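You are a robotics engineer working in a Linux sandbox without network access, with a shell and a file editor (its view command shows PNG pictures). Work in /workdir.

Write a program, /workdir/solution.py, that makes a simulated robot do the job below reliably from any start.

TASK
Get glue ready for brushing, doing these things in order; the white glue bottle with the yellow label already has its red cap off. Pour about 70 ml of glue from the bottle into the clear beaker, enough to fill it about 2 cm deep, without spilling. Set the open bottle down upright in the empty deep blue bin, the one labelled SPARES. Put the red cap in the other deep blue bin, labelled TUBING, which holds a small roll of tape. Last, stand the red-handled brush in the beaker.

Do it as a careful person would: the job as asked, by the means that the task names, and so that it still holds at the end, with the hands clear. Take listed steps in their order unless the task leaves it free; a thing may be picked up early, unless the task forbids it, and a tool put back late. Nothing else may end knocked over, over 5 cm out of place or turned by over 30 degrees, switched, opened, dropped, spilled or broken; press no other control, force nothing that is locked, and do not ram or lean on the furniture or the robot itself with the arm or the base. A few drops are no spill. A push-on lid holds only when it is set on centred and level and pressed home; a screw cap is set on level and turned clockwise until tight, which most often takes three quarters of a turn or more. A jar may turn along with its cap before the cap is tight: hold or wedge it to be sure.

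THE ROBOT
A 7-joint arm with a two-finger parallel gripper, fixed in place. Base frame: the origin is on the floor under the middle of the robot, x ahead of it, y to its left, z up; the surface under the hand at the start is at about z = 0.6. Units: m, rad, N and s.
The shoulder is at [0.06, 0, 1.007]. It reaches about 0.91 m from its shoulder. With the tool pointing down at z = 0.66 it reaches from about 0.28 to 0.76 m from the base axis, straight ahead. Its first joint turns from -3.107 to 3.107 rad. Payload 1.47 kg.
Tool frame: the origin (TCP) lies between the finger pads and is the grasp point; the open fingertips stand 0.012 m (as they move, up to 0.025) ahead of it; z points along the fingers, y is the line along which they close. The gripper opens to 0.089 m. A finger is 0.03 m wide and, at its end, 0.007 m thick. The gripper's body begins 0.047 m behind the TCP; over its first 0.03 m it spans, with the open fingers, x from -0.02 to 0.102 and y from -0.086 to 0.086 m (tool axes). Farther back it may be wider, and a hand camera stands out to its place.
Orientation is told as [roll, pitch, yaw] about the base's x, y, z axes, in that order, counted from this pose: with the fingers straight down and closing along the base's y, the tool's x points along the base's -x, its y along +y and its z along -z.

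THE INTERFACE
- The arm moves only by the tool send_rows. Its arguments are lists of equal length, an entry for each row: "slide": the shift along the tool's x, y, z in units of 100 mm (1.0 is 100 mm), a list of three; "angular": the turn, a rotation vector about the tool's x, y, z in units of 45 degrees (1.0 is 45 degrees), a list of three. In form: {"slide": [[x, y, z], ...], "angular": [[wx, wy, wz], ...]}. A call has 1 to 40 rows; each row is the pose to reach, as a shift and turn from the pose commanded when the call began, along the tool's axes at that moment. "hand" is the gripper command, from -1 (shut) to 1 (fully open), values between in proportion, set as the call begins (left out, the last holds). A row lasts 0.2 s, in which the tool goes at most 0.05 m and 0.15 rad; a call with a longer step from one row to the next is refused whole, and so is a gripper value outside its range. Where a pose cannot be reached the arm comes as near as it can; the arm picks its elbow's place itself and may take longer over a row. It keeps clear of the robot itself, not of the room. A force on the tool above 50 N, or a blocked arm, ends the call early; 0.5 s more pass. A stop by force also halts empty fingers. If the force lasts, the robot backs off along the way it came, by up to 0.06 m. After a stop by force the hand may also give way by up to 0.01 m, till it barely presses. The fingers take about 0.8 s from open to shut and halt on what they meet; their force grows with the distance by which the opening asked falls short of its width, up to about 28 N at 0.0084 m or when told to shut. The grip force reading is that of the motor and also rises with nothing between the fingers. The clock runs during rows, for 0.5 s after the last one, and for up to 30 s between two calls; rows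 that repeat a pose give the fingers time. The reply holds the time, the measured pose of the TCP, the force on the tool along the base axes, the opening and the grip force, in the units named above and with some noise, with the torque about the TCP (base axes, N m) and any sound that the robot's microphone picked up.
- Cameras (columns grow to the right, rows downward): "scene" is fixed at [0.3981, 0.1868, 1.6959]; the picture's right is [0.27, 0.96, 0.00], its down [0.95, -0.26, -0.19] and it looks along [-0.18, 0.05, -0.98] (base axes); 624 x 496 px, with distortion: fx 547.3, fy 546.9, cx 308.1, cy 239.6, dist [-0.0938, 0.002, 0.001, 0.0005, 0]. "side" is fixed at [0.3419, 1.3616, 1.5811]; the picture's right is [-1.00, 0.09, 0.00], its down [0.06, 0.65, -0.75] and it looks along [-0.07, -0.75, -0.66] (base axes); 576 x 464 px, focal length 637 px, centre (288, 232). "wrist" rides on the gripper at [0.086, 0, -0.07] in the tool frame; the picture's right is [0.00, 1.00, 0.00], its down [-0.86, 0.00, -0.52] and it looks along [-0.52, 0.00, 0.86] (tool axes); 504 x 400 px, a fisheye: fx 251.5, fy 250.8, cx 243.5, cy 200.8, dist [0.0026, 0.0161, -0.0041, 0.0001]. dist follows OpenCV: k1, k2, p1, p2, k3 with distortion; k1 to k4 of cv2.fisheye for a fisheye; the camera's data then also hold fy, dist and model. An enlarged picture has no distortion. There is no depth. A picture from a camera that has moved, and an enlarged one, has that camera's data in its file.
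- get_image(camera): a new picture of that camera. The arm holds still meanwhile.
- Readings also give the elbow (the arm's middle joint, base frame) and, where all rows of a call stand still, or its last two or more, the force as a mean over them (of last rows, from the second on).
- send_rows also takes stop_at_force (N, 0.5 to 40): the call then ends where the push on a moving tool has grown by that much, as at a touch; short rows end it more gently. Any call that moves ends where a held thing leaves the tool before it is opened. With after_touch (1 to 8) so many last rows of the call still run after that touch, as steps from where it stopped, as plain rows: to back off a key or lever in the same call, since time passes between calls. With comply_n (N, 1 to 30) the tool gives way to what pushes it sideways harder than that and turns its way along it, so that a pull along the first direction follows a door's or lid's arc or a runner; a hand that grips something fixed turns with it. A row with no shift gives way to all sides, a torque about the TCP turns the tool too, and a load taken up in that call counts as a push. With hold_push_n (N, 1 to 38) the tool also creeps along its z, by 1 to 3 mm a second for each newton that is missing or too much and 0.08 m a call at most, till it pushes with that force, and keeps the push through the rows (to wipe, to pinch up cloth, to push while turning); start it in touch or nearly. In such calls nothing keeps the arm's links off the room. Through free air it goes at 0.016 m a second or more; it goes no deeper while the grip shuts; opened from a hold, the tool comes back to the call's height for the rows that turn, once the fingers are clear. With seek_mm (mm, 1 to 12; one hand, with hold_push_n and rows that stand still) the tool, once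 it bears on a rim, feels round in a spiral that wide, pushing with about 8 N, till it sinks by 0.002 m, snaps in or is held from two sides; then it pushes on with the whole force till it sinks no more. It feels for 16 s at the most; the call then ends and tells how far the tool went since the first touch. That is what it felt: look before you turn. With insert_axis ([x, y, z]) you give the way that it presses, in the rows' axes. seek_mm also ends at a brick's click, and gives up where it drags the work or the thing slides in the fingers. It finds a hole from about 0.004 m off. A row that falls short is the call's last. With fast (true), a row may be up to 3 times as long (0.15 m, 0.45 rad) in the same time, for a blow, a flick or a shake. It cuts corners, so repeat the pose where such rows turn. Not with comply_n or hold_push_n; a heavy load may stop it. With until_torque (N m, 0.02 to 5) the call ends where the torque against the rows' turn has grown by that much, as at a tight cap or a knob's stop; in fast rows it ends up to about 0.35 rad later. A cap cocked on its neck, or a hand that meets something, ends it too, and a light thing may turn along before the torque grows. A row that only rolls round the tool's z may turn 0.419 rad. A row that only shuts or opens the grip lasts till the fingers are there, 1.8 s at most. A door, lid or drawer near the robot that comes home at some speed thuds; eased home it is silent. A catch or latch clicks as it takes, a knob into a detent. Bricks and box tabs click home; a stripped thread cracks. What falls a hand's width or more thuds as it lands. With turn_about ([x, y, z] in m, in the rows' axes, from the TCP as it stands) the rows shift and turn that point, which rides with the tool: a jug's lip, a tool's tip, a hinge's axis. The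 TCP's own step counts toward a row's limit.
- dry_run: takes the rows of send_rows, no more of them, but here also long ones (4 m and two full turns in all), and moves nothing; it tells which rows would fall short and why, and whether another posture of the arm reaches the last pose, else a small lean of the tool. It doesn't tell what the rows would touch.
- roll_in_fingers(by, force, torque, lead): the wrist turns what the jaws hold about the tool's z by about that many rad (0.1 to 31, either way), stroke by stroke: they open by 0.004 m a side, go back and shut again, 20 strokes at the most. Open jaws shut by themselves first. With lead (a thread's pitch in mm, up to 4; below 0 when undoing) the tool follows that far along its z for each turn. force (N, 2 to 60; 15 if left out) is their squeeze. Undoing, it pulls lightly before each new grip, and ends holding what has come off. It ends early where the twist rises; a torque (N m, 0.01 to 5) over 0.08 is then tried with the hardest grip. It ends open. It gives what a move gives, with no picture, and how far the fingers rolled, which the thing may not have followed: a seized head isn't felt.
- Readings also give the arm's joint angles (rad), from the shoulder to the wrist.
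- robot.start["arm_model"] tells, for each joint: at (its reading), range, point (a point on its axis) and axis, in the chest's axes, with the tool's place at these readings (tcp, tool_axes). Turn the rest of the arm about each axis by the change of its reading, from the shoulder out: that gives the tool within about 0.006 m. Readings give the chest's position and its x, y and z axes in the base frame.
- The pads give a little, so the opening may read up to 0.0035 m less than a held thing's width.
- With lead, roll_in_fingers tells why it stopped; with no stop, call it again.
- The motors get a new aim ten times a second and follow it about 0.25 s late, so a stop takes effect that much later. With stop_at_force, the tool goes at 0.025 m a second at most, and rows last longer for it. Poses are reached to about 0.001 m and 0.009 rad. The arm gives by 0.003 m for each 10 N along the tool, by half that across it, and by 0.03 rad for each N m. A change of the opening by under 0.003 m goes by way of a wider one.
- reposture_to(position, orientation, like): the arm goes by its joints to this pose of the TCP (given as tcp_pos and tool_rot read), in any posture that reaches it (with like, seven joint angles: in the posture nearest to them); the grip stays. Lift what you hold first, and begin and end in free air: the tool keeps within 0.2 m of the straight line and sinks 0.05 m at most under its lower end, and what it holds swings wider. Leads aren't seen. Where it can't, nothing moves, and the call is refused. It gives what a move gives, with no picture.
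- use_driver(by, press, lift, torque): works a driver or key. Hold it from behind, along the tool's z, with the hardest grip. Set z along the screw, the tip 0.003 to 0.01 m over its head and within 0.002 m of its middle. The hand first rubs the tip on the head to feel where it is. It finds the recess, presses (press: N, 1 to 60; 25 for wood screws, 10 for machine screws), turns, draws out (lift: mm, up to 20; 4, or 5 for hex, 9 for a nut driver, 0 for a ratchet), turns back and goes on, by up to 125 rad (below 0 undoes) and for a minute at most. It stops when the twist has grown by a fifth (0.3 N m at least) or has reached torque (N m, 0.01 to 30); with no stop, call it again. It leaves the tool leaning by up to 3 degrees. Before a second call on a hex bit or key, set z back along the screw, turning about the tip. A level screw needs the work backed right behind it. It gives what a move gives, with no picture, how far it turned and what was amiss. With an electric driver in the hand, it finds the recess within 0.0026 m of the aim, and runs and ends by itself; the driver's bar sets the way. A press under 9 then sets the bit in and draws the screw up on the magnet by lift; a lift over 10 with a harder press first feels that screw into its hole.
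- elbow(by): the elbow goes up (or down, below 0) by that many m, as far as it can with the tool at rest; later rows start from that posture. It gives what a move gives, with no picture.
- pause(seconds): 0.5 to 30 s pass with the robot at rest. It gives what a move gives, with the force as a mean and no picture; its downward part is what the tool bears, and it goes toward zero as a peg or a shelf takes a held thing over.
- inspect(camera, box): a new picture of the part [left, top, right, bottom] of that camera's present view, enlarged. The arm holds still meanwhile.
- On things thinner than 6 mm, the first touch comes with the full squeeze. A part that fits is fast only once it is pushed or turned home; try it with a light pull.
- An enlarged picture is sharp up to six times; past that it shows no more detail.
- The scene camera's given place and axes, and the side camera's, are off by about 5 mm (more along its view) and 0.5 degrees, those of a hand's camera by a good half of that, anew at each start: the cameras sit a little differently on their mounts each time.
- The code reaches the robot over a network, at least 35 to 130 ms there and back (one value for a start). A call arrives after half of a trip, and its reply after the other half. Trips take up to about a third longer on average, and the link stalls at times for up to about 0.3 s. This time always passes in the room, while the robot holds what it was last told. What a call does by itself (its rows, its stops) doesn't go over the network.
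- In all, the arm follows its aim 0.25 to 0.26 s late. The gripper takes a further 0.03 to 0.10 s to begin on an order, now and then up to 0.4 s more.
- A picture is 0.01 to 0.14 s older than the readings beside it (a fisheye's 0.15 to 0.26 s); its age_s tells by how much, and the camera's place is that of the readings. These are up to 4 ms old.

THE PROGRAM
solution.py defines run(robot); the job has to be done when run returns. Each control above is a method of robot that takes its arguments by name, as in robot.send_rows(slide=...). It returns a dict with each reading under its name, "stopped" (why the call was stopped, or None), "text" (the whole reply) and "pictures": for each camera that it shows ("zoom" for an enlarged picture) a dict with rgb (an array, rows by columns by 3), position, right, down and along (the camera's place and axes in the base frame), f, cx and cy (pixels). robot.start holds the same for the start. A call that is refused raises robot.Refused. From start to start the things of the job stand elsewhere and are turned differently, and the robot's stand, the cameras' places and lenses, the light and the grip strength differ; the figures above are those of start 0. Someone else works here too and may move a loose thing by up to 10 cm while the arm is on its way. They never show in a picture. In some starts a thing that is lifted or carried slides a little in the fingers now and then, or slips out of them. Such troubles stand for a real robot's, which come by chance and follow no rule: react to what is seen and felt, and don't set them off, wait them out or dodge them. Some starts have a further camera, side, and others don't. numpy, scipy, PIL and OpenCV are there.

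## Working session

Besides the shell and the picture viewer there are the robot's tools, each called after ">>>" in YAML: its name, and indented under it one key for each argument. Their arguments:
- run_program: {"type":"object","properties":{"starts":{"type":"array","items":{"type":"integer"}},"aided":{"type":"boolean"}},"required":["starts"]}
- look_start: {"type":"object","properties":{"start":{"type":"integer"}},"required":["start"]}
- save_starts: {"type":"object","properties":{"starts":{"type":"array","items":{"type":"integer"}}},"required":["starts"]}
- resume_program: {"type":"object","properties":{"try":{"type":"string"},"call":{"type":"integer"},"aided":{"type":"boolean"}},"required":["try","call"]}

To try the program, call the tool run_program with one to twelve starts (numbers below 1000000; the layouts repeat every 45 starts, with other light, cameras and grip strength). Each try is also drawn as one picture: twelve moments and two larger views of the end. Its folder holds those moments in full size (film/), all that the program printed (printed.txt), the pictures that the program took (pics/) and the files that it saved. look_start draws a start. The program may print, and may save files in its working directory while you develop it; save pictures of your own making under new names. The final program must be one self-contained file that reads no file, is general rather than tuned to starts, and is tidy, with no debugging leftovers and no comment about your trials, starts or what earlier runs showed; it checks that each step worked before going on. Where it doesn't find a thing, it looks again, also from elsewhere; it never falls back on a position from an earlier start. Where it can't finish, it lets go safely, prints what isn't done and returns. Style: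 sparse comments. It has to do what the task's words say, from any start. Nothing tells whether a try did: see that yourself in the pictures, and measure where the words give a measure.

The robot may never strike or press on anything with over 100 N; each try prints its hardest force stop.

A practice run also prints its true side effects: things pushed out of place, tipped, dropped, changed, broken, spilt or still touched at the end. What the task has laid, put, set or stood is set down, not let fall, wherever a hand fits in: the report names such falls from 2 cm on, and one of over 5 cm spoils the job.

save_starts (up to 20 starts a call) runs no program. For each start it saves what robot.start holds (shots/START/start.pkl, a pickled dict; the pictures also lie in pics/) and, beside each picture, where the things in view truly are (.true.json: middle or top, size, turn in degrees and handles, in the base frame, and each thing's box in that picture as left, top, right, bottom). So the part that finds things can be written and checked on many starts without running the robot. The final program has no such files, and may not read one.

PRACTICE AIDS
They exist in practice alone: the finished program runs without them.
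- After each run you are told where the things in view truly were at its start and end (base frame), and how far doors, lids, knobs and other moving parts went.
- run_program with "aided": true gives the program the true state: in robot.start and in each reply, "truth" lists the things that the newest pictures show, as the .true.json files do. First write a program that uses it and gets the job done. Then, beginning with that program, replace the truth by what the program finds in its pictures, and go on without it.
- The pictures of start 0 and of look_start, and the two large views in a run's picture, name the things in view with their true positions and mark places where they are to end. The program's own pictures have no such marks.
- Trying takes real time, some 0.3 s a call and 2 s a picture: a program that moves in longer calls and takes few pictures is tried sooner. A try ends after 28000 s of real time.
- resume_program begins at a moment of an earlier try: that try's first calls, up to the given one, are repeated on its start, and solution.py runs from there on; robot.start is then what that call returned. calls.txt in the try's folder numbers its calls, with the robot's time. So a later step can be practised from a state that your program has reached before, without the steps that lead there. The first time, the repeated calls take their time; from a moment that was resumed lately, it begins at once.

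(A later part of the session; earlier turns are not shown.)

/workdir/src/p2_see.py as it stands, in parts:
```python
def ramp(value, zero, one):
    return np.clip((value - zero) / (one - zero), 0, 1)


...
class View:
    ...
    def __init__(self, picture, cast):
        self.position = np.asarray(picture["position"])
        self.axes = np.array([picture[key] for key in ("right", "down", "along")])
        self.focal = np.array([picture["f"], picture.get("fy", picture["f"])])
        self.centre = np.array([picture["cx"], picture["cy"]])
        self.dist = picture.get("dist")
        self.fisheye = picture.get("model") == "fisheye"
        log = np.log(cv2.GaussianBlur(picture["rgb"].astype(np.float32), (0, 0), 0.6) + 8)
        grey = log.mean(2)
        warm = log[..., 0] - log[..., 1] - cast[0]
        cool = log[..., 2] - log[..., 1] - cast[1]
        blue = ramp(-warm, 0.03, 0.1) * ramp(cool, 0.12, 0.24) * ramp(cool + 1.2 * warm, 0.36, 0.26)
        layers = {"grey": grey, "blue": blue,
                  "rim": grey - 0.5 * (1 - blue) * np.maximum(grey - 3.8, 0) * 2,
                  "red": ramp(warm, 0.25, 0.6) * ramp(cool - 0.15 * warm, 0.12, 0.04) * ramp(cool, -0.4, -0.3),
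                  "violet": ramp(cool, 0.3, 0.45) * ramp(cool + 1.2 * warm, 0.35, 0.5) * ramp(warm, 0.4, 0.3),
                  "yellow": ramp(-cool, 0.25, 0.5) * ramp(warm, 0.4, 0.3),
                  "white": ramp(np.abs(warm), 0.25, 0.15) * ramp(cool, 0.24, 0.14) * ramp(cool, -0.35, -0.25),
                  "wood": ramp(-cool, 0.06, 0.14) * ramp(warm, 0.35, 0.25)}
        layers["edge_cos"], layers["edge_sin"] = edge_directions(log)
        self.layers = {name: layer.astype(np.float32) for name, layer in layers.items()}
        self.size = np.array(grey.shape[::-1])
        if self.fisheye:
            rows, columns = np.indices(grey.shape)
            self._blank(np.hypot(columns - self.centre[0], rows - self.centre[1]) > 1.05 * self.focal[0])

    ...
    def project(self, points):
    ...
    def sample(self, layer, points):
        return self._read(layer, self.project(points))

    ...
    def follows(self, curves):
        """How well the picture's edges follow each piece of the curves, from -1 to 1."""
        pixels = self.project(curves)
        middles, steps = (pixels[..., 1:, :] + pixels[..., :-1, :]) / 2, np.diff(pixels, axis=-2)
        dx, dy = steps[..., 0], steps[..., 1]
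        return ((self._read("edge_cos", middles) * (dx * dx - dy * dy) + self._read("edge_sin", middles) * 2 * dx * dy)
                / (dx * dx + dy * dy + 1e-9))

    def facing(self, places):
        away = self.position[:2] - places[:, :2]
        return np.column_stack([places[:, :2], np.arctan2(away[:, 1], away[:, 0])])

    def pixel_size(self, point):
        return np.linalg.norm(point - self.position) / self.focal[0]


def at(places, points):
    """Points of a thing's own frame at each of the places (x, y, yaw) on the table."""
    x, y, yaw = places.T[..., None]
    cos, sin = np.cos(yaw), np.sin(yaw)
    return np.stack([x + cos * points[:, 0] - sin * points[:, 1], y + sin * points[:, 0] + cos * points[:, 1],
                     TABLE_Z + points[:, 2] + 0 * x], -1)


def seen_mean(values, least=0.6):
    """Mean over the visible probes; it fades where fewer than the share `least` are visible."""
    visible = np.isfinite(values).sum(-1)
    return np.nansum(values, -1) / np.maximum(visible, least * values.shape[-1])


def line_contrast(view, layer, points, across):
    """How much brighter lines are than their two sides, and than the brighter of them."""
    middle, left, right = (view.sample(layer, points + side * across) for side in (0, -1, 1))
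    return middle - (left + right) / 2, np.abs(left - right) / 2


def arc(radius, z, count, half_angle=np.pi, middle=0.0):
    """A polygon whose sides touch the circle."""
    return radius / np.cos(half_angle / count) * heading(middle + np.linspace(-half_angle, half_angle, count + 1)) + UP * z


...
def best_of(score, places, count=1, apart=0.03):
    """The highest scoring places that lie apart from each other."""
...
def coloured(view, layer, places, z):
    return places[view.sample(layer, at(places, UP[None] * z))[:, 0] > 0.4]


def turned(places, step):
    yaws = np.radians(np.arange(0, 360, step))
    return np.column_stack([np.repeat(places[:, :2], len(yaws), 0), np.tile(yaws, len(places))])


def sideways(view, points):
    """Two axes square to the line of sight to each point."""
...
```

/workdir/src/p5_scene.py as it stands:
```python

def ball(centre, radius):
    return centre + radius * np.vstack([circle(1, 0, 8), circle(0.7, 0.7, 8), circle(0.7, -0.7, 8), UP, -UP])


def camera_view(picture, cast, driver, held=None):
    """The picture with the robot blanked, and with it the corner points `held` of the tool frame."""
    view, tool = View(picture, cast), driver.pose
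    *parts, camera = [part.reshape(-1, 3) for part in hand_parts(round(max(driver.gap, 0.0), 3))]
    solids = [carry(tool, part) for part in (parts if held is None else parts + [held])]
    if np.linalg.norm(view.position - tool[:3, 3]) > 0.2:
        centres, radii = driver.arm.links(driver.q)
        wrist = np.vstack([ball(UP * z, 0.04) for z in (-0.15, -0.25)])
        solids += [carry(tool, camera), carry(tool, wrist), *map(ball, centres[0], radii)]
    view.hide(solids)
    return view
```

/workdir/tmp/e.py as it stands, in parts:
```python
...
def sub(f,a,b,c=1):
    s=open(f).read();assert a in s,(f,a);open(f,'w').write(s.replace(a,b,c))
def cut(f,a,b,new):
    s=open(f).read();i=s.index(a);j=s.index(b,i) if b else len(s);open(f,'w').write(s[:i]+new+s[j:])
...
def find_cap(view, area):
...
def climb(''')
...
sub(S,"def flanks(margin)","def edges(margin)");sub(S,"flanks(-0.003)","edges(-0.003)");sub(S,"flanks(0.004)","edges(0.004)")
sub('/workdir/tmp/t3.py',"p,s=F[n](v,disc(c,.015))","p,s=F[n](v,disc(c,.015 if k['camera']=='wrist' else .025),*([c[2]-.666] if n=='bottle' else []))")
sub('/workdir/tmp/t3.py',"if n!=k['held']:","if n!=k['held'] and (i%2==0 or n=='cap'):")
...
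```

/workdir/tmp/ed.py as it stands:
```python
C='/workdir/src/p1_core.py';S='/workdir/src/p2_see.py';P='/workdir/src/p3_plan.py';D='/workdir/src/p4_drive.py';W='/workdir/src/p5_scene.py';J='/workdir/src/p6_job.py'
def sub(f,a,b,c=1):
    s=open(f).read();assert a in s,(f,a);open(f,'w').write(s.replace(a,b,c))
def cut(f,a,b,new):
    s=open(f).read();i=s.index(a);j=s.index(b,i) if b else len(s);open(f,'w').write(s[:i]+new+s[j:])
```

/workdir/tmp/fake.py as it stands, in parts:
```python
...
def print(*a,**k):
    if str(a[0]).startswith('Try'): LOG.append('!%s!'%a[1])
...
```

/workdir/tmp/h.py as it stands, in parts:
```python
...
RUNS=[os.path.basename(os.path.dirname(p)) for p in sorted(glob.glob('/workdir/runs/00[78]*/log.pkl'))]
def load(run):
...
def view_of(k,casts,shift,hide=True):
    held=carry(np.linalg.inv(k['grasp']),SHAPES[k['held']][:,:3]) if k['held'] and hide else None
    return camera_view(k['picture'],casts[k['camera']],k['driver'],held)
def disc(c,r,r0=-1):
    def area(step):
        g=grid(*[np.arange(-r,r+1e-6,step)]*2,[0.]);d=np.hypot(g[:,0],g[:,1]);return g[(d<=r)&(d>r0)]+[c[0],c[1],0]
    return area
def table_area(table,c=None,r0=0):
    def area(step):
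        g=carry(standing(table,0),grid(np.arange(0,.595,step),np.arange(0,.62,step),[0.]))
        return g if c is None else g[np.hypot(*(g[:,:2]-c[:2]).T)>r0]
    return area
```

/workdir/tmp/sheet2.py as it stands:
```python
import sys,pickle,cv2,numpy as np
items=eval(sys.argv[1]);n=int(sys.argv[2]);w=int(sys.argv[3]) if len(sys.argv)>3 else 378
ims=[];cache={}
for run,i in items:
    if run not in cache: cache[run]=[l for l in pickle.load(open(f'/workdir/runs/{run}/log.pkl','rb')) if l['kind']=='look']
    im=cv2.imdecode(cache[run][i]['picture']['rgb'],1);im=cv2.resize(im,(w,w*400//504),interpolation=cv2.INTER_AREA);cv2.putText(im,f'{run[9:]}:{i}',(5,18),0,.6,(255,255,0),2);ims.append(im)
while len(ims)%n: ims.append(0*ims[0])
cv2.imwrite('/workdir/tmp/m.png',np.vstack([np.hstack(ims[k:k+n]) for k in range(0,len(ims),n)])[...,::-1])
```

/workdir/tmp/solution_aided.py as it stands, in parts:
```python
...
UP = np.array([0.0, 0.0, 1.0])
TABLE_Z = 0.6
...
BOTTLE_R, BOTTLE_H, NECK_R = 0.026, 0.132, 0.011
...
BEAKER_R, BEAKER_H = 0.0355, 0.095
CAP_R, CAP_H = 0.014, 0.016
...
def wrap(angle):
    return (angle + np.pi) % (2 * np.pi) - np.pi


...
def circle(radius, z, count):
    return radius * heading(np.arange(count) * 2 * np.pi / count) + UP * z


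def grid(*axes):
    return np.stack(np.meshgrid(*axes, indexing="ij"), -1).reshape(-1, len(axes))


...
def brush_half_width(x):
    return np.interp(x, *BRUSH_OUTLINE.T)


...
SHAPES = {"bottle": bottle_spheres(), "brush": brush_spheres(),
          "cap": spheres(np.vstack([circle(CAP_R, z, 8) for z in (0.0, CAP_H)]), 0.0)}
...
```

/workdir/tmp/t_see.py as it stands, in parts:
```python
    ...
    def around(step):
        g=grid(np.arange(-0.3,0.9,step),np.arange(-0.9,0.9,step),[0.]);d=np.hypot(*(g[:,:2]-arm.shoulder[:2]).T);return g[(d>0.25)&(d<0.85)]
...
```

View /workdir/tmp/m.png

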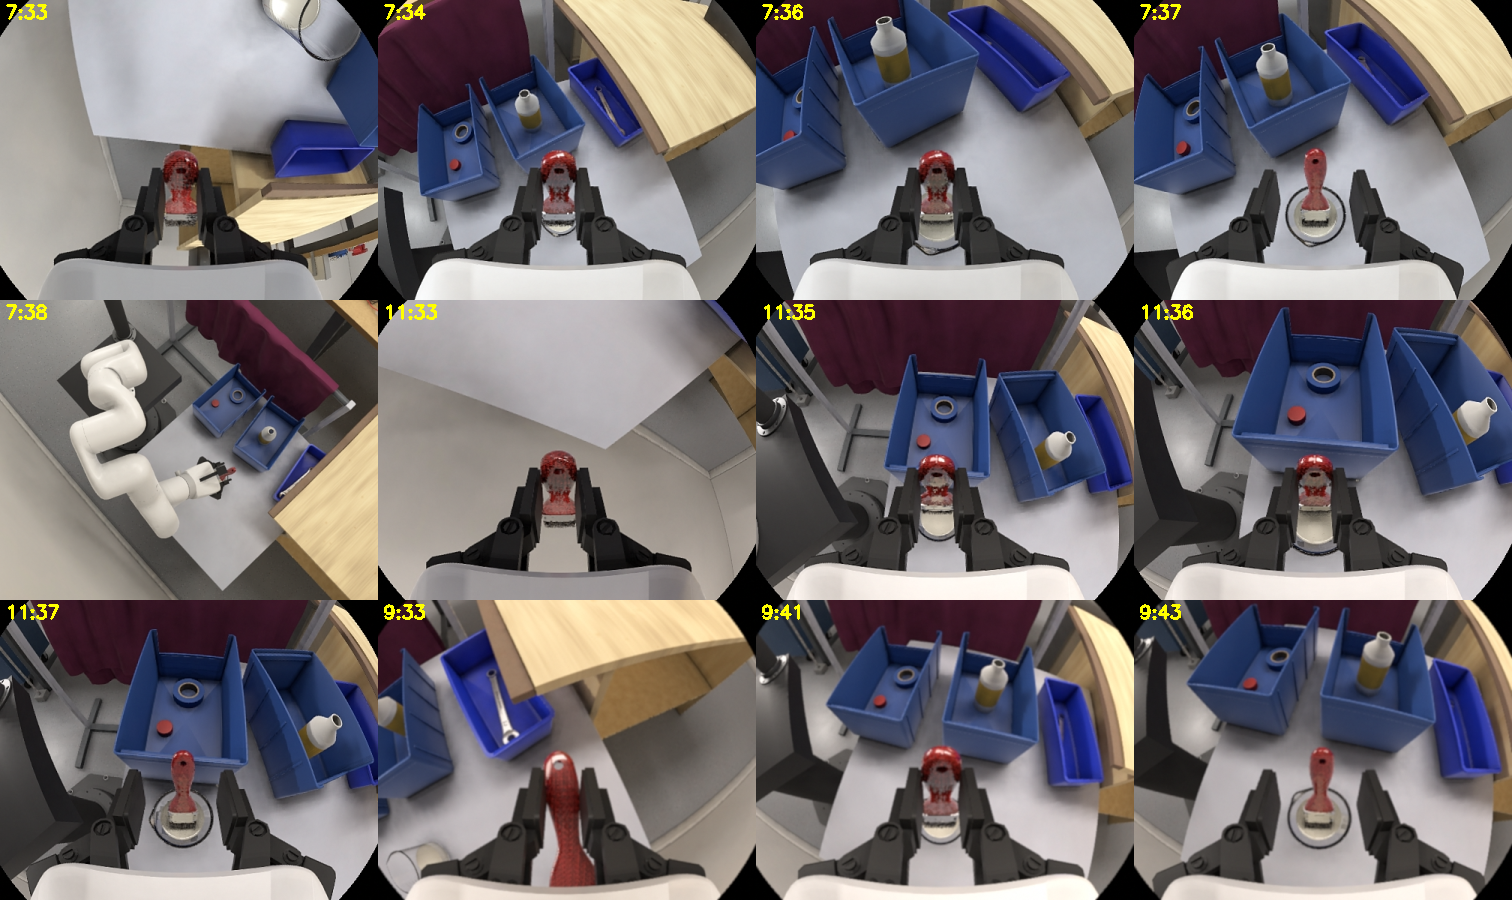

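```bash
cd /workdir && cat tmp/ed.py > tmp/e.py && cat >> tmp/e.py <<'E'
cut(S,'def at(places','def seen_mean','''def at(places, points):
    """Points of a thing's own frame at each of the places: x, y, yaw and, if given, height over the table."""
    x, y, yaw, *lift = places.T[..., None]
    cos, sin = np.cos(yaw), np.sin(yaw)
    return np.stack([x + cos * points[:, 0] - sin * points[:, 1], y + sin * points[:, 0] + cos * points[:, 1],
                     TABLE_Z + points[:, 2] + sum(lift, 0 * x)], -1)


''')
sub(S,'''        away = self.position[:2] - places[:, :2]
        return np.column_stack([places[:, :2], np.arctan2(away[:, 1], away[:, 0])])
''','''        away = self.position[:2] - places[:, :2]
        return np.column_stack([places[:, :2], np.arctan2(away[:, 1], away[:, 0]), places[:, 3:]])

    def share(self, points):
        return np.isfinite(self.sample("grey", points)).mean(-1)
''')
cut(S,'def line_contrast','def arc(','''def line_contrast(view, layer, points, across):
    """How much brighter lines are than their two sides, and half the difference between the sides."""
    middle, left, right = (view.sample(layer, points + side * across) for side in (0, -1, 1))
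    return middle - (left + right) / 2, np.abs(left - right) / 2


''')
cut(S,'def climb(','def best_of','''def climb(score, place, steps, rounds=4):
    """Best place near the given one, on ever finer grids."""
    offsets = grid(*[step * np.arange(-2, 3) if step else [0.0] for step in np.append(steps, [0])[:len(place)]])
    for shrink in 0.5 ** np.arange(rounds):
        places = place + shrink * offsets
        scores = score(places)
        place = places[scores >= scores.max() - 1e-3].mean(0)
    return place, float(scores.max())


def find(score, places, steps, count=1, rough=None):
    """The best place and its score, refined from the most promising of the places."""
    starts = best_of(rough or score, places, count, 0.006) if len(places) else []
    return max((climb(score, start, steps, 3) for start in starts), key=second, default=(None, 0.0))


''')
cut(S,'def find_cap','def bin_outline','''def find_cap(view, area):
    def redness(places, probes):
        middles = at(places, UP[None] * CAP_H / 2)
        return view.sample("red", middles + probes[:, :2] @ sideways(view, middles[:, 0]))

    def score(places):
        blur = view.pixel_size(at(places, np.zeros((1, 3))).mean((0, 1)))
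        inside = redness(places, np.vstack([circle(0.003, 0, 4), circle(0.007, 0, 12)]))
        outside = redness(places, np.vstack([circle(radius + blur, 0, 32) for radius in (0.019, 0.026)]))
        return seen_mean(inside, 1.0) - 6 * seen_mean(outside)

    return find(score, coloured(view, "red", area(0.003), CAP_H / 2), (0.002, 0.002, 0))


def brush_score(view, locate):
    """How well the picture shows the brush, where locate(points) takes points of its frame into space."""
    along = np.linspace(-0.076, 0.01, 16)

    def edges(margin):
        return np.vstack([np.column_stack([along, side * (brush_half_width(along) + margin), 0.008 + 0 * along])
                          for side in (-1, 1)])

    inside = np.vstack([edges(-0.003), grid(along, [0.0], [0.008]), grid([0.0105], [-0.01, -0.004, 0.004, 0.01], [0.01])])
    outside = np.vstack([edges(0.004), grid([-0.087], [-0.004, 0, 0.004], [0.007]),
                         grid([0.0165], [-0.012, -0.004, 0.004, 0.012], [0.011])])
    bristles, beside = (view.sample("grey", locate(grid([0.048, 0.062, 0.076], [-y, y], [0.008]))) for y in (0.01, 0.032))
    red = seen_mean(view.sample("red", locate(inside)), 0.7) - seen_mean(view.sample("red", locate(outside)))
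    return red + 0.2 * seen_mean(2 * ramp(beside - bristles, 0.1, 0.5) - 1)


def find_brush(view, area):
    places = turned(coloured(view, "red", area(0.004), 0.008), 6)
    return find(lambda part: brush_score(view, lambda points: at(part, points)), places, (0.002, 0.002, 0.04))


def flanks(view, places, radius, low, high, count):
    """How well the edges follow the two sides of upright cylinders, and how far the view shows them at all."""
    sides = [np.linspace((0.1 * radius, side * radius, low), (0.1 * radius, side * radius, high), count + 1)
             for side in (-1, 1)]
    slant = (np.linalg.norm(view.position[:2] - places[:, :2], axis=1) - radius) / np.abs(view.position[2] - TABLE_Z)
    return seen_mean(np.hstack([view.follows(at(places, side)) for side in sides])), ramp(slant, 0.1, 0.3)


def find_bottle(view, area):
    band = np.vstack([arc(BOTTLE_R, z, 4, 0.9) for z in (0.03, 0.045, 0.06, 0.076)])
    shoulder, hole = circle(0.019, 0.108, 12), circle(0.005, BOTTLE_H, 6)

    def score(places):
        places = view.facing(places)
        sides, slant = flanks(view, places, BOTTLE_R, 0.02, 0.095, 5)
        mouth = seen_mean(view.follows(at(places, arc(NECK_R - 0.001, BOTTLE_H, 16))))
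        top = seen_mean(view.follows(at(places, arc(BOTTLE_R, 0.1, 20))))
        label = seen_mean(view.sample("yellow", at(places, band)), 0.5)
        white = seen_mean(view.sample("white", at(places, np.vstack([shoulder, hole]))))
        outer, inner = (seen_mean(view.sample("grey", at(places, probes)), 0.01) for probes in (shoulder, hole))
        shape = 0.4 * mouth + 0.6 * (1 - slant) * top + slant * (0.2 * sides + 0.4 * label)
        return white * shape * ramp(outer - inner, -0.2, 0.15)

    return find(score, coloured(view, "white", area(0.0025), 0.108), (0.001, 0.001, 0), 4)


def find_beaker(view, area, least=0.5):
    def rim(places, count=14):
        return seen_mean(view.follows(at(places, arc(BEAKER_R - 0.0005, BEAKER_H - 0.001, count))), least)

    def darkness(places):
        ring = at(places, circle(BEAKER_R - 0.001, BEAKER_H - 0.001, 48))
        across = np.cross(np.roll(ring, 1, 1) - np.roll(ring, -1, 1), ring - view.position)
        across *= max(0.003, 1.7 * view.pixel_size(ring.mean((0, 1)))) / np.linalg.norm(across, axis=-1, keepdims=True)
        peak, step = line_contrast(view, "grey", ring, across)
        return seen_mean(np.tanh(np.maximum(-peak - 0.7 * step, 0) / 0.1), least)

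    def score(places):
        return 0.5 * rim(places, 48) + 0.5 * darkness(places)

    return find(score, area(0.003), (0.001, 0.001, 0), 12, rim if least > 0.3 else None)


''')
E
python3 tmp/e.py
cat > tmp/t3.py <<'E'
exec(open('tmp/h.py').read())
names=sys.argv[1].split(',');out=[]
F=dict(beaker=find_beaker,cap=find_cap,bottle=find_bottle,brush=find_brush);Z=dict(beaker=.094,cap=.008,bottle=.132,brush=.006)
KEY=dict(beaker=circle(BEAKER_R,BEAKER_H,16),cap=np.vstack([circle(.026,.008,8),circle(.01,.008,8)]),bottle=np.vstack([circle(NECK_R,BOTTLE_H,8),circle(BOTTLE_R,.1,8)]),brush=grid(np.linspace(-.08,.02,8),[-.012,.012],[.008]))
for run in RUNS[int(sys.argv[2])::2]:
    S,K,casts,shift=load(run);last={}
    for i,k in enumerate(K):
        last.update(k['true']);v=view_of(k,casts,np.zeros(3))
        for n in names:
            t=last.get(n)
            if t is None: continue
            c=np.array(t['centre']);rest=n!=k['held'] and c[2]<.6+dict(beaker=.05,cap=.015,bottle=.073,brush=.012)[n]
            d=v.position-[c[0],c[1],.6+Z[n]]
            t0=time.time();r=dict(run=run,i=i,cam=k['camera'],name=n,held=k['held'],rest=rest,listed=n in k['true'],dist=np.linalg.norm(d),elev=d[2]/np.linalg.norm(d))
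            if rest:
                lifts=[-.004,-.002,0,.002,.004] if r['dist']<.13 and n in('beaker','bottle') else [max(0,c[2]-dict(beaker=.647,cap=.608,bottle=.666,brush=.606)[n])]
                def area(step):
                    g=disc(c,.012 if k['camera']=='wrist' else .025)(min(step,.002) if len(lifts)>1 else step);return np.vstack([np.column_stack([g,np.full(len(g),l)]) for l in lifts])
                p,s=F[n](v,area);r.update(score=s,err=np.hypot(*(p[:2]-c[:2])) if p is not None else 1,yaw=np.degrees(wrap(p[2]-np.radians(t['yaw']))) if p is not None and n=='brush' else 0)
                r['share']=v.share(at(np.array([[c[0],c[1],np.radians(t['yaw'])]]),KEY[n]))[0]
            if n!=k['held'] and (i%2==0 or n=='cap'):
                def clear(step):
                    g=table_area(S['table'],c,.035 if rest else 0)(step);d=v.position-at(g,UP[None]*Z[n])[:,0];L=np.linalg.norm(d,axis=1)
                    g=g[(d[:,2]>.42*L)&(L<(.55 if k['camera']=='wrist' else 2))]
                    return g[v.share(at(g,KEY[n][::2]*([1,1,1] if n!='brush' else [0,0,1])))>.99]
                p,s=F[n](v,clear)
                if n=='brush' and p is not None and v.share(at(p[None],SHAPES['brush'][:,:3]))[0]<.9: s=0
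                r.update(false=s,fp=p,fd=np.hypot(*(p-c)[:2]) if p is not None else 0)
            r['t']=time.time()-t0;out.append(r)
pickle.dump(out,open('tmp/ev_%s_%s.pkl'%(names[0],sys.argv[2]),'wb'))
E
cat > tmp/t3r.py <<'E'
import pickle,sys,numpy as np
np.set_printoptions(precision=2,suppress=True,linewidth=220)
R=sum((pickle.load(open('tmp/ev_%s_%d.pkl'%(sys.argv[1],k),'rb')) for k in (0,1)),[])
f=lambda r:'%s:%d'%(r['run'][9:],r['i'])
for n in sorted(set(r['name'] for r in R)):
  for cam in ('wrist','scene'):
    A=[r for r in R if r['name']==n and r['cam']==cam];V=[r for r in A if r['rest'] and r['listed'] and r['share']>.9 and r['elev']>.42 and (r['dist']<.55 or cam=='scene')]
    print(n,cam,'n',len(V),'score pct',np.percentile([r['score'] for r in V],[0,5,10,25,50,90]),'t %.2f'%np.mean([r['t'] for r in A]))
    if cam=='wrist':
      print('   low',', '.join('%s %.2f d%.2f'%(f(r),r['score'],r['dist']) for r in sorted(V,key=lambda r:r['score'])[:int(sys.argv[2])]))
      print('   err',', '.join('%s %.2f e%d y%d d%.2f'%(f(r),r['score'],r['err']*1000,r['yaw'],r['dist']) for r in sorted([r for r in V if r['score']>.45],key=lambda r:-r['err'])[:6]))
      print('   close',', '.join('%s %.2f e%d s%.1f'%(f(r),r['score'],r['err']*1000,r['share']) for r in sorted([r for r in A if r['rest'] and r['dist']<.16 and r['share']>.2 and r['elev']>.2],key=lambda r:r['score'])[:8]))
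    print('   false',', '.join('%s %.2f %d'%(f(r),r['false'],r['fd']*1000) for r in sorted([r for r in A if 'false' in r],key=lambda r:-r['false'])[:6]))
E
export OMP_NUM_THREADS=1; (time python3 tmp/t3.py cap,bottle,beaker,brush 0 & python3 tmp/t3.py cap,bottle,beaker,brush 1; wait) 2>&1 | tail -5; python3 tmp/t3r.py cap 8
```

```text
real	2m34.746s
user	2m26.355s
sys	0m2.524s
beaker wrist n 125 score pct [0.52 0.63 0.67 0.76 0.84 0.92] t 0.21
   low 3:2 0.52 d0.53, 0:26 0.56 d0.35, 42:4 0.58 d0.46, 11:6 0.58 d0.30, 2:1 0.59 d0.44, 21:12 0.62 d0.06, 11:8 0.63 d0.34, 9:1 0.65 d0.45
   err 9:20 0.65 e12 y0 d0.35, 9:25 0.72 e11 y0 d0.28, 9:22 0.72 e10 y0 d0.28, 0:26 0.56 e10 y0 d0.35, 9:18 0.68 e10 y0 d0.39, 9:10 0.84 e8 y0 d0.09
   close 24:11 0.31 e11 s0.2, 24:10 0.41 e3 s0.3, 3:14 0.44 e3 s0.3, 21:14 0.52 e5 s1.0, 26:11 0.56 e2 s1.0, 9:13 0.58 e8 s1.0, 21:13 0.59 e2 s1.0, 13:14 0.61 e1 s1.0
   false 18:4 0.48 408, 11:8 0.46 137, 21:50 0.46 355, 11:36 0.45 167, 18:2 0.45 459, 13:6 0.44 302
beaker scene n 45 score pct [0.61 0.64 0.7  0.74 0.81 0.93] t 0.21
   false 18:0 0.50 502, 30:0 0.50 594, 24:0 0.50 403, 13:0 0.48 342, 21:0 0.45 393, 11:38 0.45 216
bottle wrist n 77 score pct [0.47 0.66 0.74 0.78 0.84 0.93] t 0.15
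   low 11:36 0.47 d0.28, 13:2 0.48 d0.40, 9:7 0.52 d0.06, 11:37 0.57 d0.31, 9:6 0.69 d0.17, 18:1 0.70 d0.34, 7:6 0.71 d0.17, 18:6 0.74 d0.17
   err 9:42 0.77 e15 y0 d0.30, 9:43 0.88 e14 y0 d0.33, 9:41 0.85 e11 y0 d0.36, 9:40 0.78 e9 y0 d0.41, 0:4 0.89 e8 y0 d0.38, 9:2 0.86 e8 y0 d0.41
   close 30:7 0.43 e2 s0.8, 26:7 0.51 e3 s0.8, 9:7 0.52 e0 s0.9, 2:7 0.53 e2 s0.8, 3:7 0.54 e0 s0.8, 42:7 0.57 e2 s0.8, 13:7 0.73 e1 s0.9, 35:7 0.75 e1 s0.9
   false 0:4 0.51 299, 18:4 0.51 199, 21:4 0.45 120, 2:36 0.41 447, 24:4 0.41 261, 2:42 0.38 448
bottle scene n 41 score pct [0.53 0.56 0.64 0.72 0.79 0.86] t 0.38
   false 42:0 0.54 139, 7:0 0.52 411, 26:0 0.51 195, 9:0 0.42 162, 21:0 0.42 135, 2:0 0.40 317
brush wrist n 146 score pct [0.   0.7  0.85 0.92 1.01 1.14] t 0.08
   low 9:36 0.00 d0.28, 18:9 0.31 d0.46, 18:4 0.50 d0.48, 35:13 0.54 d0.36, 35:12 0.55 d0.37, 18:1 0.56 d0.54, 35:11 0.61 d0.38, 42:7 0.70 d0.27
   err 7:22 1.10 e13 y0 d0.49, 9:20 1.13 e10 y0 d0.47, 7:20 1.00 e10 y0 d0.49, 7:17 1.11 e10 y0 d0.29, 0:18 0.72 e9 y-1 d0.52, 18:1 0.56 e9 y3 d0.54
   close 26:32 0.00 e1000 s0.4, 21:46 0.71 e5 s0.9, 21:49 0.85 e6 s0.8, 35:31 0.91 e3 s1.0, 2:41 0.94 e9 s1.0, 21:32 0.94 e3 s1.0, 35:43 0.96 e3 s1.0, 35:40 0.98 e2 s1.0
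   false 7:22 0.74 30, 21:48 0.68 71, 9:20 0.67 50, 26:44 0.65 72, 9:18 0.65 60, 30:2 0.63 61
brush scene n 51 score pct [0.81 0.82 0.82 0.86 0.91 1.15] t 0.11
   false 2:0 0.50 35, 21:0 0.49 29, 35:28 0.49 60, 30:0 0.49 66, 9:0 0.48 68, 13:0 0.48 43
cap wrist n 133 score pct [0.   0.12 1.   1.   1.   1.  ] t 0.07
   low 21:36 0.00 d0.38, 21:39 0.00 d0.38, 21:40 0.00 d0.35, 21:44 0.00 d0.36, 21:48 0.00 d0.28, 21:52 0.00 d0.29, 9:42 0.00 d0.38, 21:43 0.20 d0.36
   err 9:43 1.00 e14 y0 d0.42, 9:41 1.00 e11 y0 d0.46, 0:32 1.00 e10 y0 d0.40, 9:40 1.00 e10 y0 d0.51, 7:36 0.71 e10 y0 d0.39, 0:31 1.00 e9 y0 d0.45
   close 11:24 1.00 e3 s0.8, 21:24 1.00 e4 s0.8, 35:23 1.00 e0 s0.8, 7:24 1.00 e3 s0.8, 13:26 1.00 e4 s0.9, 2:24 1.00 e3 s0.8, 26:24 1.00 e5 s0.9, 9:24 1.00 e1 s0.9
   false 13:6 0.92 480, 9:36 0.87 456, 7:12 0.85 314, 3:7 0.85 291, 3:11 0.81 349, 7:13 0.77 309
cap scene n 45 score pct [0. 1. 1. 1. 1. 1.] t 0.12
   false 7:38 0.90 258, 11:38 0.83 111, 9:44 0.68 229, 35:0 0.65 483, 35:3 0.65 483, 18:0 0.65 344
```

```bash
cd /workdir && python3 tmp/sheet2.py "[('008_start9',36),('008_start18',9),('008_start13',6),('008_start21',46),('008_start9',7),('008_start30',7)]" 3 420
```

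```text
(no output)
```

View /workdir/tmp/m.png

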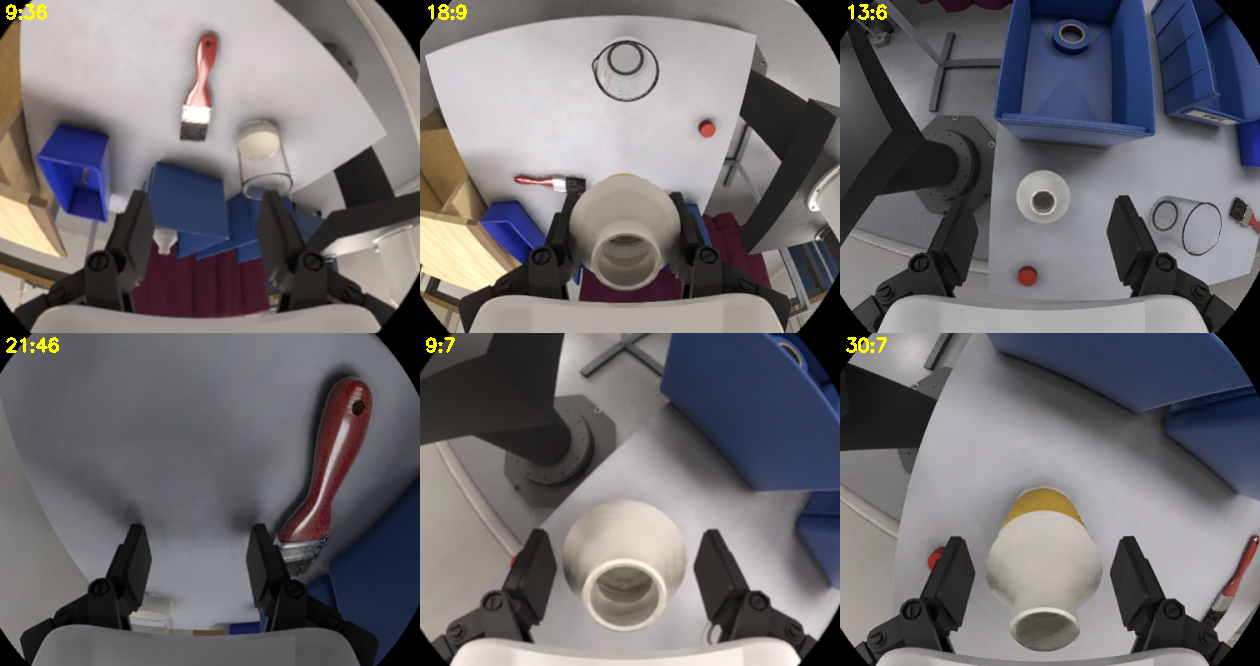

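```bash
cd /workdir && cat tmp/ed.py > tmp/e.py && cat >> tmp/e.py <<'E'
sub(S,'''"red": ramp(warm, 0.25, 0.6) * ramp(cool - 0.15 * warm, 0.12, 0.04) * ramp(cool, -0.4, -0.3),''','''"red": ramp(warm, 0.25, 0.6) * reddish, "pink": ramp(warm, 0.07, 0.25) * reddish,''')
sub(S,'''        layers = {"grey"''','''        reddish = ramp(cool - 0.15 * warm, 0.12, 0.04) * ramp(cool + 0.3 * np.minimum(warm, 0.8), -0.14, -0.05)
        layers = {"grey"''')
sub(S,'''    def redness(places, probes):
        middles = at(places, UP[None] * CAP_H / 2)
        return view.sample("red", ''','''    def around(places, layer, probes):
        middles = at(places, UP[None] * CAP_H / 2)
        return view.sample(layer, ''')
sub(S,'redness(places, np.vstack([circle(0.003','around(places, "red", np.vstack([circle(0.003')
sub(S,'redness(places, np.vstack([circle(radius + blur','around(places, "pink", np.vstack([circle(radius + 1.5 * blur')
sub(S,'seen_mean(view.sample("red", locate(inside)), 0.7)','seen_mean(view.sample("pink", locate(inside)), 0.7)')
sub(S,'''    places = turned(coloured(view, "red", area(0.004), 0.008), 6)
''','''    places = turned(area(0.005), 6)
    places = places[view.sample("pink", at(places, grid([-0.065, -0.04, 0.0], [0.0], [0.008]))).sum(-1) > 1.5]
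''')
sub('/workdir/tmp/t3.py',"g[v.share(at(g,KEY[n][::2]","g[v.share(at(g,KEY[n][::2]")
E
python3 tmp/e.py; export OMP_NUM_THREADS=1; (time python3 tmp/t3.py cap,brush 0 & python3 tmp/t3.py cap,brush 1; wait) 2>&1 | tail -5; python3 tmp/t3r.py cap 8
```

```text
real	1m32.099s
user	1m19.185s
sys	0m9.264s
brush wrist n 146 score pct [0.87 1.04 1.11 1.17 1.19 1.2 ] t 0.21
   low 30:7 0.87 d0.38, 9:36 0.91 d0.28, 21:46 0.91 d0.13, 30:2 0.94 d0.53, 18:1 0.98 d0.54, 18:4 0.99 d0.48, 42:7 0.99 d0.27, 21:48 1.03 d0.21
   err 7:22 1.20 e13 y2 d0.49, 7:20 1.19 e10 y0 d0.49, 9:20 1.20 e10 y1 d0.47, 35:13 1.16 e9 y-1 d0.36, 21:22 1.17 e9 y-3 d0.55, 35:12 1.16 e9 y0 d0.37
   close 26:32 0.00 e1000 s0.4, 21:46 0.91 e5 s0.9, 21:49 1.00 e6 s0.8, 9:32 1.00 e1 s0.7, 35:43 1.07 e2 s1.0, 35:31 1.07 e1 s1.0, 26:45 1.09 e4 s1.0, 26:42 1.11 e3 s1.0
   false 7:22 0.87 30, 21:48 0.85 71, 9:20 0.83 50, 35:12 0.79 67, 21:50 0.78 70, 9:18 0.76 60
brush scene n 51 score pct [1.1  1.1  1.14 1.15 1.19 1.2 ] t 0.35
   false 13:0 1.03 28, 35:28 0.73 62, 35:0 0.73 62, 35:20 0.72 62, 26:0 0.69 63, 21:0 0.68 66
cap wrist n 133 score pct [0.   0.12 1.   1.   1.   1.  ] t 0.07
   low 21:36 0.00 d0.38, 21:39 0.00 d0.38, 21:40 0.00 d0.35, 21:44 0.00 d0.36, 21:48 0.00 d0.28, 21:52 0.00 d0.29, 9:42 0.00 d0.38, 21:43 0.20 d0.36
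   err 9:43 1.00 e14 y0 d0.42, 9:41 1.00 e11 y0 d0.46, 0:32 1.00 e10 y0 d0.40, 9:40 1.00 e10 y0 d0.51, 7:36 0.71 e10 y0 d0.39, 0:31 1.00 e9 y0 d0.45
   close 11:24 1.00 e3 s0.8, 21:24 1.00 e3 s0.8, 35:23 1.00 e3 s0.8, 7:24 1.00 e4 s0.8, 13:26 1.00 e4 s0.9, 2:24 1.00 e2 s0.8, 26:24 1.00 e6 s0.9, 9:24 1.00 e1 s0.9
   false 13:6 0.89 481, 3:7 0.85 291, 7:12 0.83 314, 7:13 0.72 306, 3:11 0.69 352, 11:19 0.64 332
cap scene n 45 score pct [0. 1. 1. 1. 1. 1.] t 0.11
   false 7:38 0.90 258, 11:38 0.81 111, 9:44 0.65 229, 26:3 0.37 449, 26:0 0.37 447, 26:21 0.37 449
```

```bash
cd /workdir && cat tmp/ed.py > tmp/e.py && cat >> tmp/e.py <<'E'
sub(S,'''    return find(score, coloured(view, "red", area(0.003), CAP_H / 2), (0.002, 0.002, 0))
''','''    place, quality = find(score, coloured(view, "red", area(0.003), CAP_H / 2), (0.002, 0.002, 0))
    disc = grid(*[np.arange(-0.028, 0.0285, 0.001)] * 2, [CAP_H / 2])
    disc = disc[np.hypot(disc[:, 0], disc[:, 1]) < 0.028]
    for _ in range(2 if quality > 0.3 else 0):
        weight = np.nan_to_num(view.sample("red", at(place[None], disc))[0])
        place[:2] += weight @ disc[:, :2] / max(weight.sum(), 1)
    return place, quality
''')
sub(S,'''layers = {"grey": grey, "blue": blue,''','''layers = {"grey": grey, "cream": 0.3 * grey - cool, "blue": blue,''')
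E
python3 tmp/e.py; cat > tmp/t6.py <<'E'
exec(open('tmp/h.py').read())
ims=[]
for run in RUNS:
    S,K,casts,_=load(run);W=open(f'runs/{run}/printed.txt').read()
    if 'full' not in W: continue
    w=W.split('full')[1].split()[2];o=[];first=True
    last=max(i for i,k in enumerate(K) if k['held']=='bottle' and k['true'].get('bottle',{}).get('tilt',0)>80)
    for i,k in enumerate(K):
        if i<=last or k['camera']!='wrist' or 'beaker' not in k['true']: continue
        c=np.array(k['true']['beaker']['centre']);v=view_of(k,casts,0);d=v.position-[c[0],c[1],.695]
        if np.linalg.norm(d)>.33 or d[2]<.5*np.linalg.norm(d): continue
        def area(step): g=disc(c,.012)(step);return np.column_stack([g,0*g[:,0]])
        p,s=find_beaker(v,area)
        if s<.6: continue
        def rim(pl): return seen_mean(v.follows(at(pl,arc(BEAKER_R-.001,BEAKER_H-.001,48))))
        def dark(pl): return -seen_mean(v.sample('grey',at(pl,circle(BEAKER_R-.001,BEAKER_H-.001,64))))
        p2=climb(dark,p,(.001,.001,0,.002),4)[0]
        res=[]
        for pp in (p,p2):
            pl=v.facing(pp[None]);zs=np.arange(.004,.05,.00025)
            P=np.repeat(pl,len(zs),0);P[:,3]+=zs
            e=seen_mean(v.sample('cream',at(P,arc(.0333-.0012,0,12,1.1,np.pi)))-v.sample('cream',at(P,arc(.0333+.0012,0,12,1.1,np.pi))))
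            res.append('%.1f(%.2f)'%(zs[e.argmax()]*1000,e.max()))
        o.append('%d: e%.0f %s/%s l%.1f'%(i,np.degrees(np.arcsin(d[2]/np.linalg.norm(d))),*res,p2[3]*1000))
        if first:
            first=False;z=zs[e.argmax()];px=v.project(at(pl,np.vstack([circle(.0333,z,24),circle(.0345,.094,24),circle(.0355,0,24)]))[0]);cc=px.mean(0);M=np.array([[2.2,0,150-2.2*cc[0]],[0,2.2,170-2.2*cc[1]]])
            im=cv2.warpAffine(k['picture']['rgb'],M,(300,340),flags=cv2.INTER_CUBIC)
            for q in px: cv2.circle(im,tuple((M@[*q,1]).round().astype(int)),1,(255,0,0),-1)
            ims.append(im)
    print(run,w,' | '.join(o[:4]))
ims=ims[2:]
cv2.imwrite('tmp/m.png',np.vstack([np.hstack(ims[k:k+4]) for k in (0,4)])[...,::-1])
E
python3 tmp/t6.py
```

```text
007_start0 69.8 17: e40 23.0(0.07)/24.8(0.07) l1.8 | 18: e42 15.5(0.07)/16.8(0.07) l-0.5 | 20: e43 15.5(0.05)/16.8(0.06) l1.9 | 32: e90 24.0(0.05)/25.0(0.04) l-3.4
007_start24 67.3 26: e32 19.0(0.05)/19.0(0.05) l0.4 | 28: e33 19.0(0.05)/19.0(0.05) l0.7 | 31: e90 15.0(0.02)/14.5(0.02) l-5.0
008_start11 71.3 17: e74 21.3(0.16)/21.8(0.16) l-1.6 | 22: e60 20.0(0.12)/19.8(0.12) l2.0 | 23: e36 22.3(0.13)/22.3(0.13) l4.4 | 25: e60 21.8(0.12)/20.8(0.11) l2.1
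008_start13 67.3 19: e67 20.8(0.22)/20.3(0.22) l-1.4 | 24: e39 25.8(0.07)/25.3(0.07) l0.2 | 27: e40 23.8(0.09)/22.8(0.10) l2.0
008_start18 self.driver.load(14 
008_start2 73.3 17: e66 20.3(0.09)/19.8(0.09) l1.4 | 20: e40 22.5(0.11)/23.8(0.11) l1.8 | 30: e47 20.5(0.08)/21.0(0.08) l0.4 | 33: e47 20.3(0.08)/20.5(0.08) l1.1
008_start21 69.3 17: e69 18.0(0.11)/19.5(0.11) l-2.3 | 30: e39 24.5(0.07)/25.3(0.09) l3.1 | 34: e60 20.5(0.16)/22.3(0.16) l-2.8 | 36: e33 19.8(0.05)/21.8(0.05) l-0.4
008_start26 71.3 17: e59 24.0(0.16)/22.3(0.16) l5.8
008_start3 self.driver.load(14 
008_start30 self.driver.load(14 
008_start35 61.4 16: e74 18.0(0.13)/20.8(0.13) l-0.1 | 19: e47 20.5(0.04)/21.0(0.04) l1.0
008_start42 self.driver.load(14 
008_start7 69.3 17: e68 20.5(0.17)/21.8(0.18) l-5.5 | 20: e41 21.8(0.11)/22.5(0.11) l-3.8 | 30: e46 22.5(0.08)/21.5(0.08) l-1.6 | 33: e47 19.8(0.09)/21.5(0.07) l1.4
008_start9 73.3 17: e68 23.5(0.19)/22.5(0.19) l3.8 | 22: e44 16.8(0.04)/17.3(0.04) l4.8 | 25: e45 22.0(0.04)/23.3(0.04) l4.7 | 43: e90 34.8(0.04)/29.5(0.04) l2.6
```

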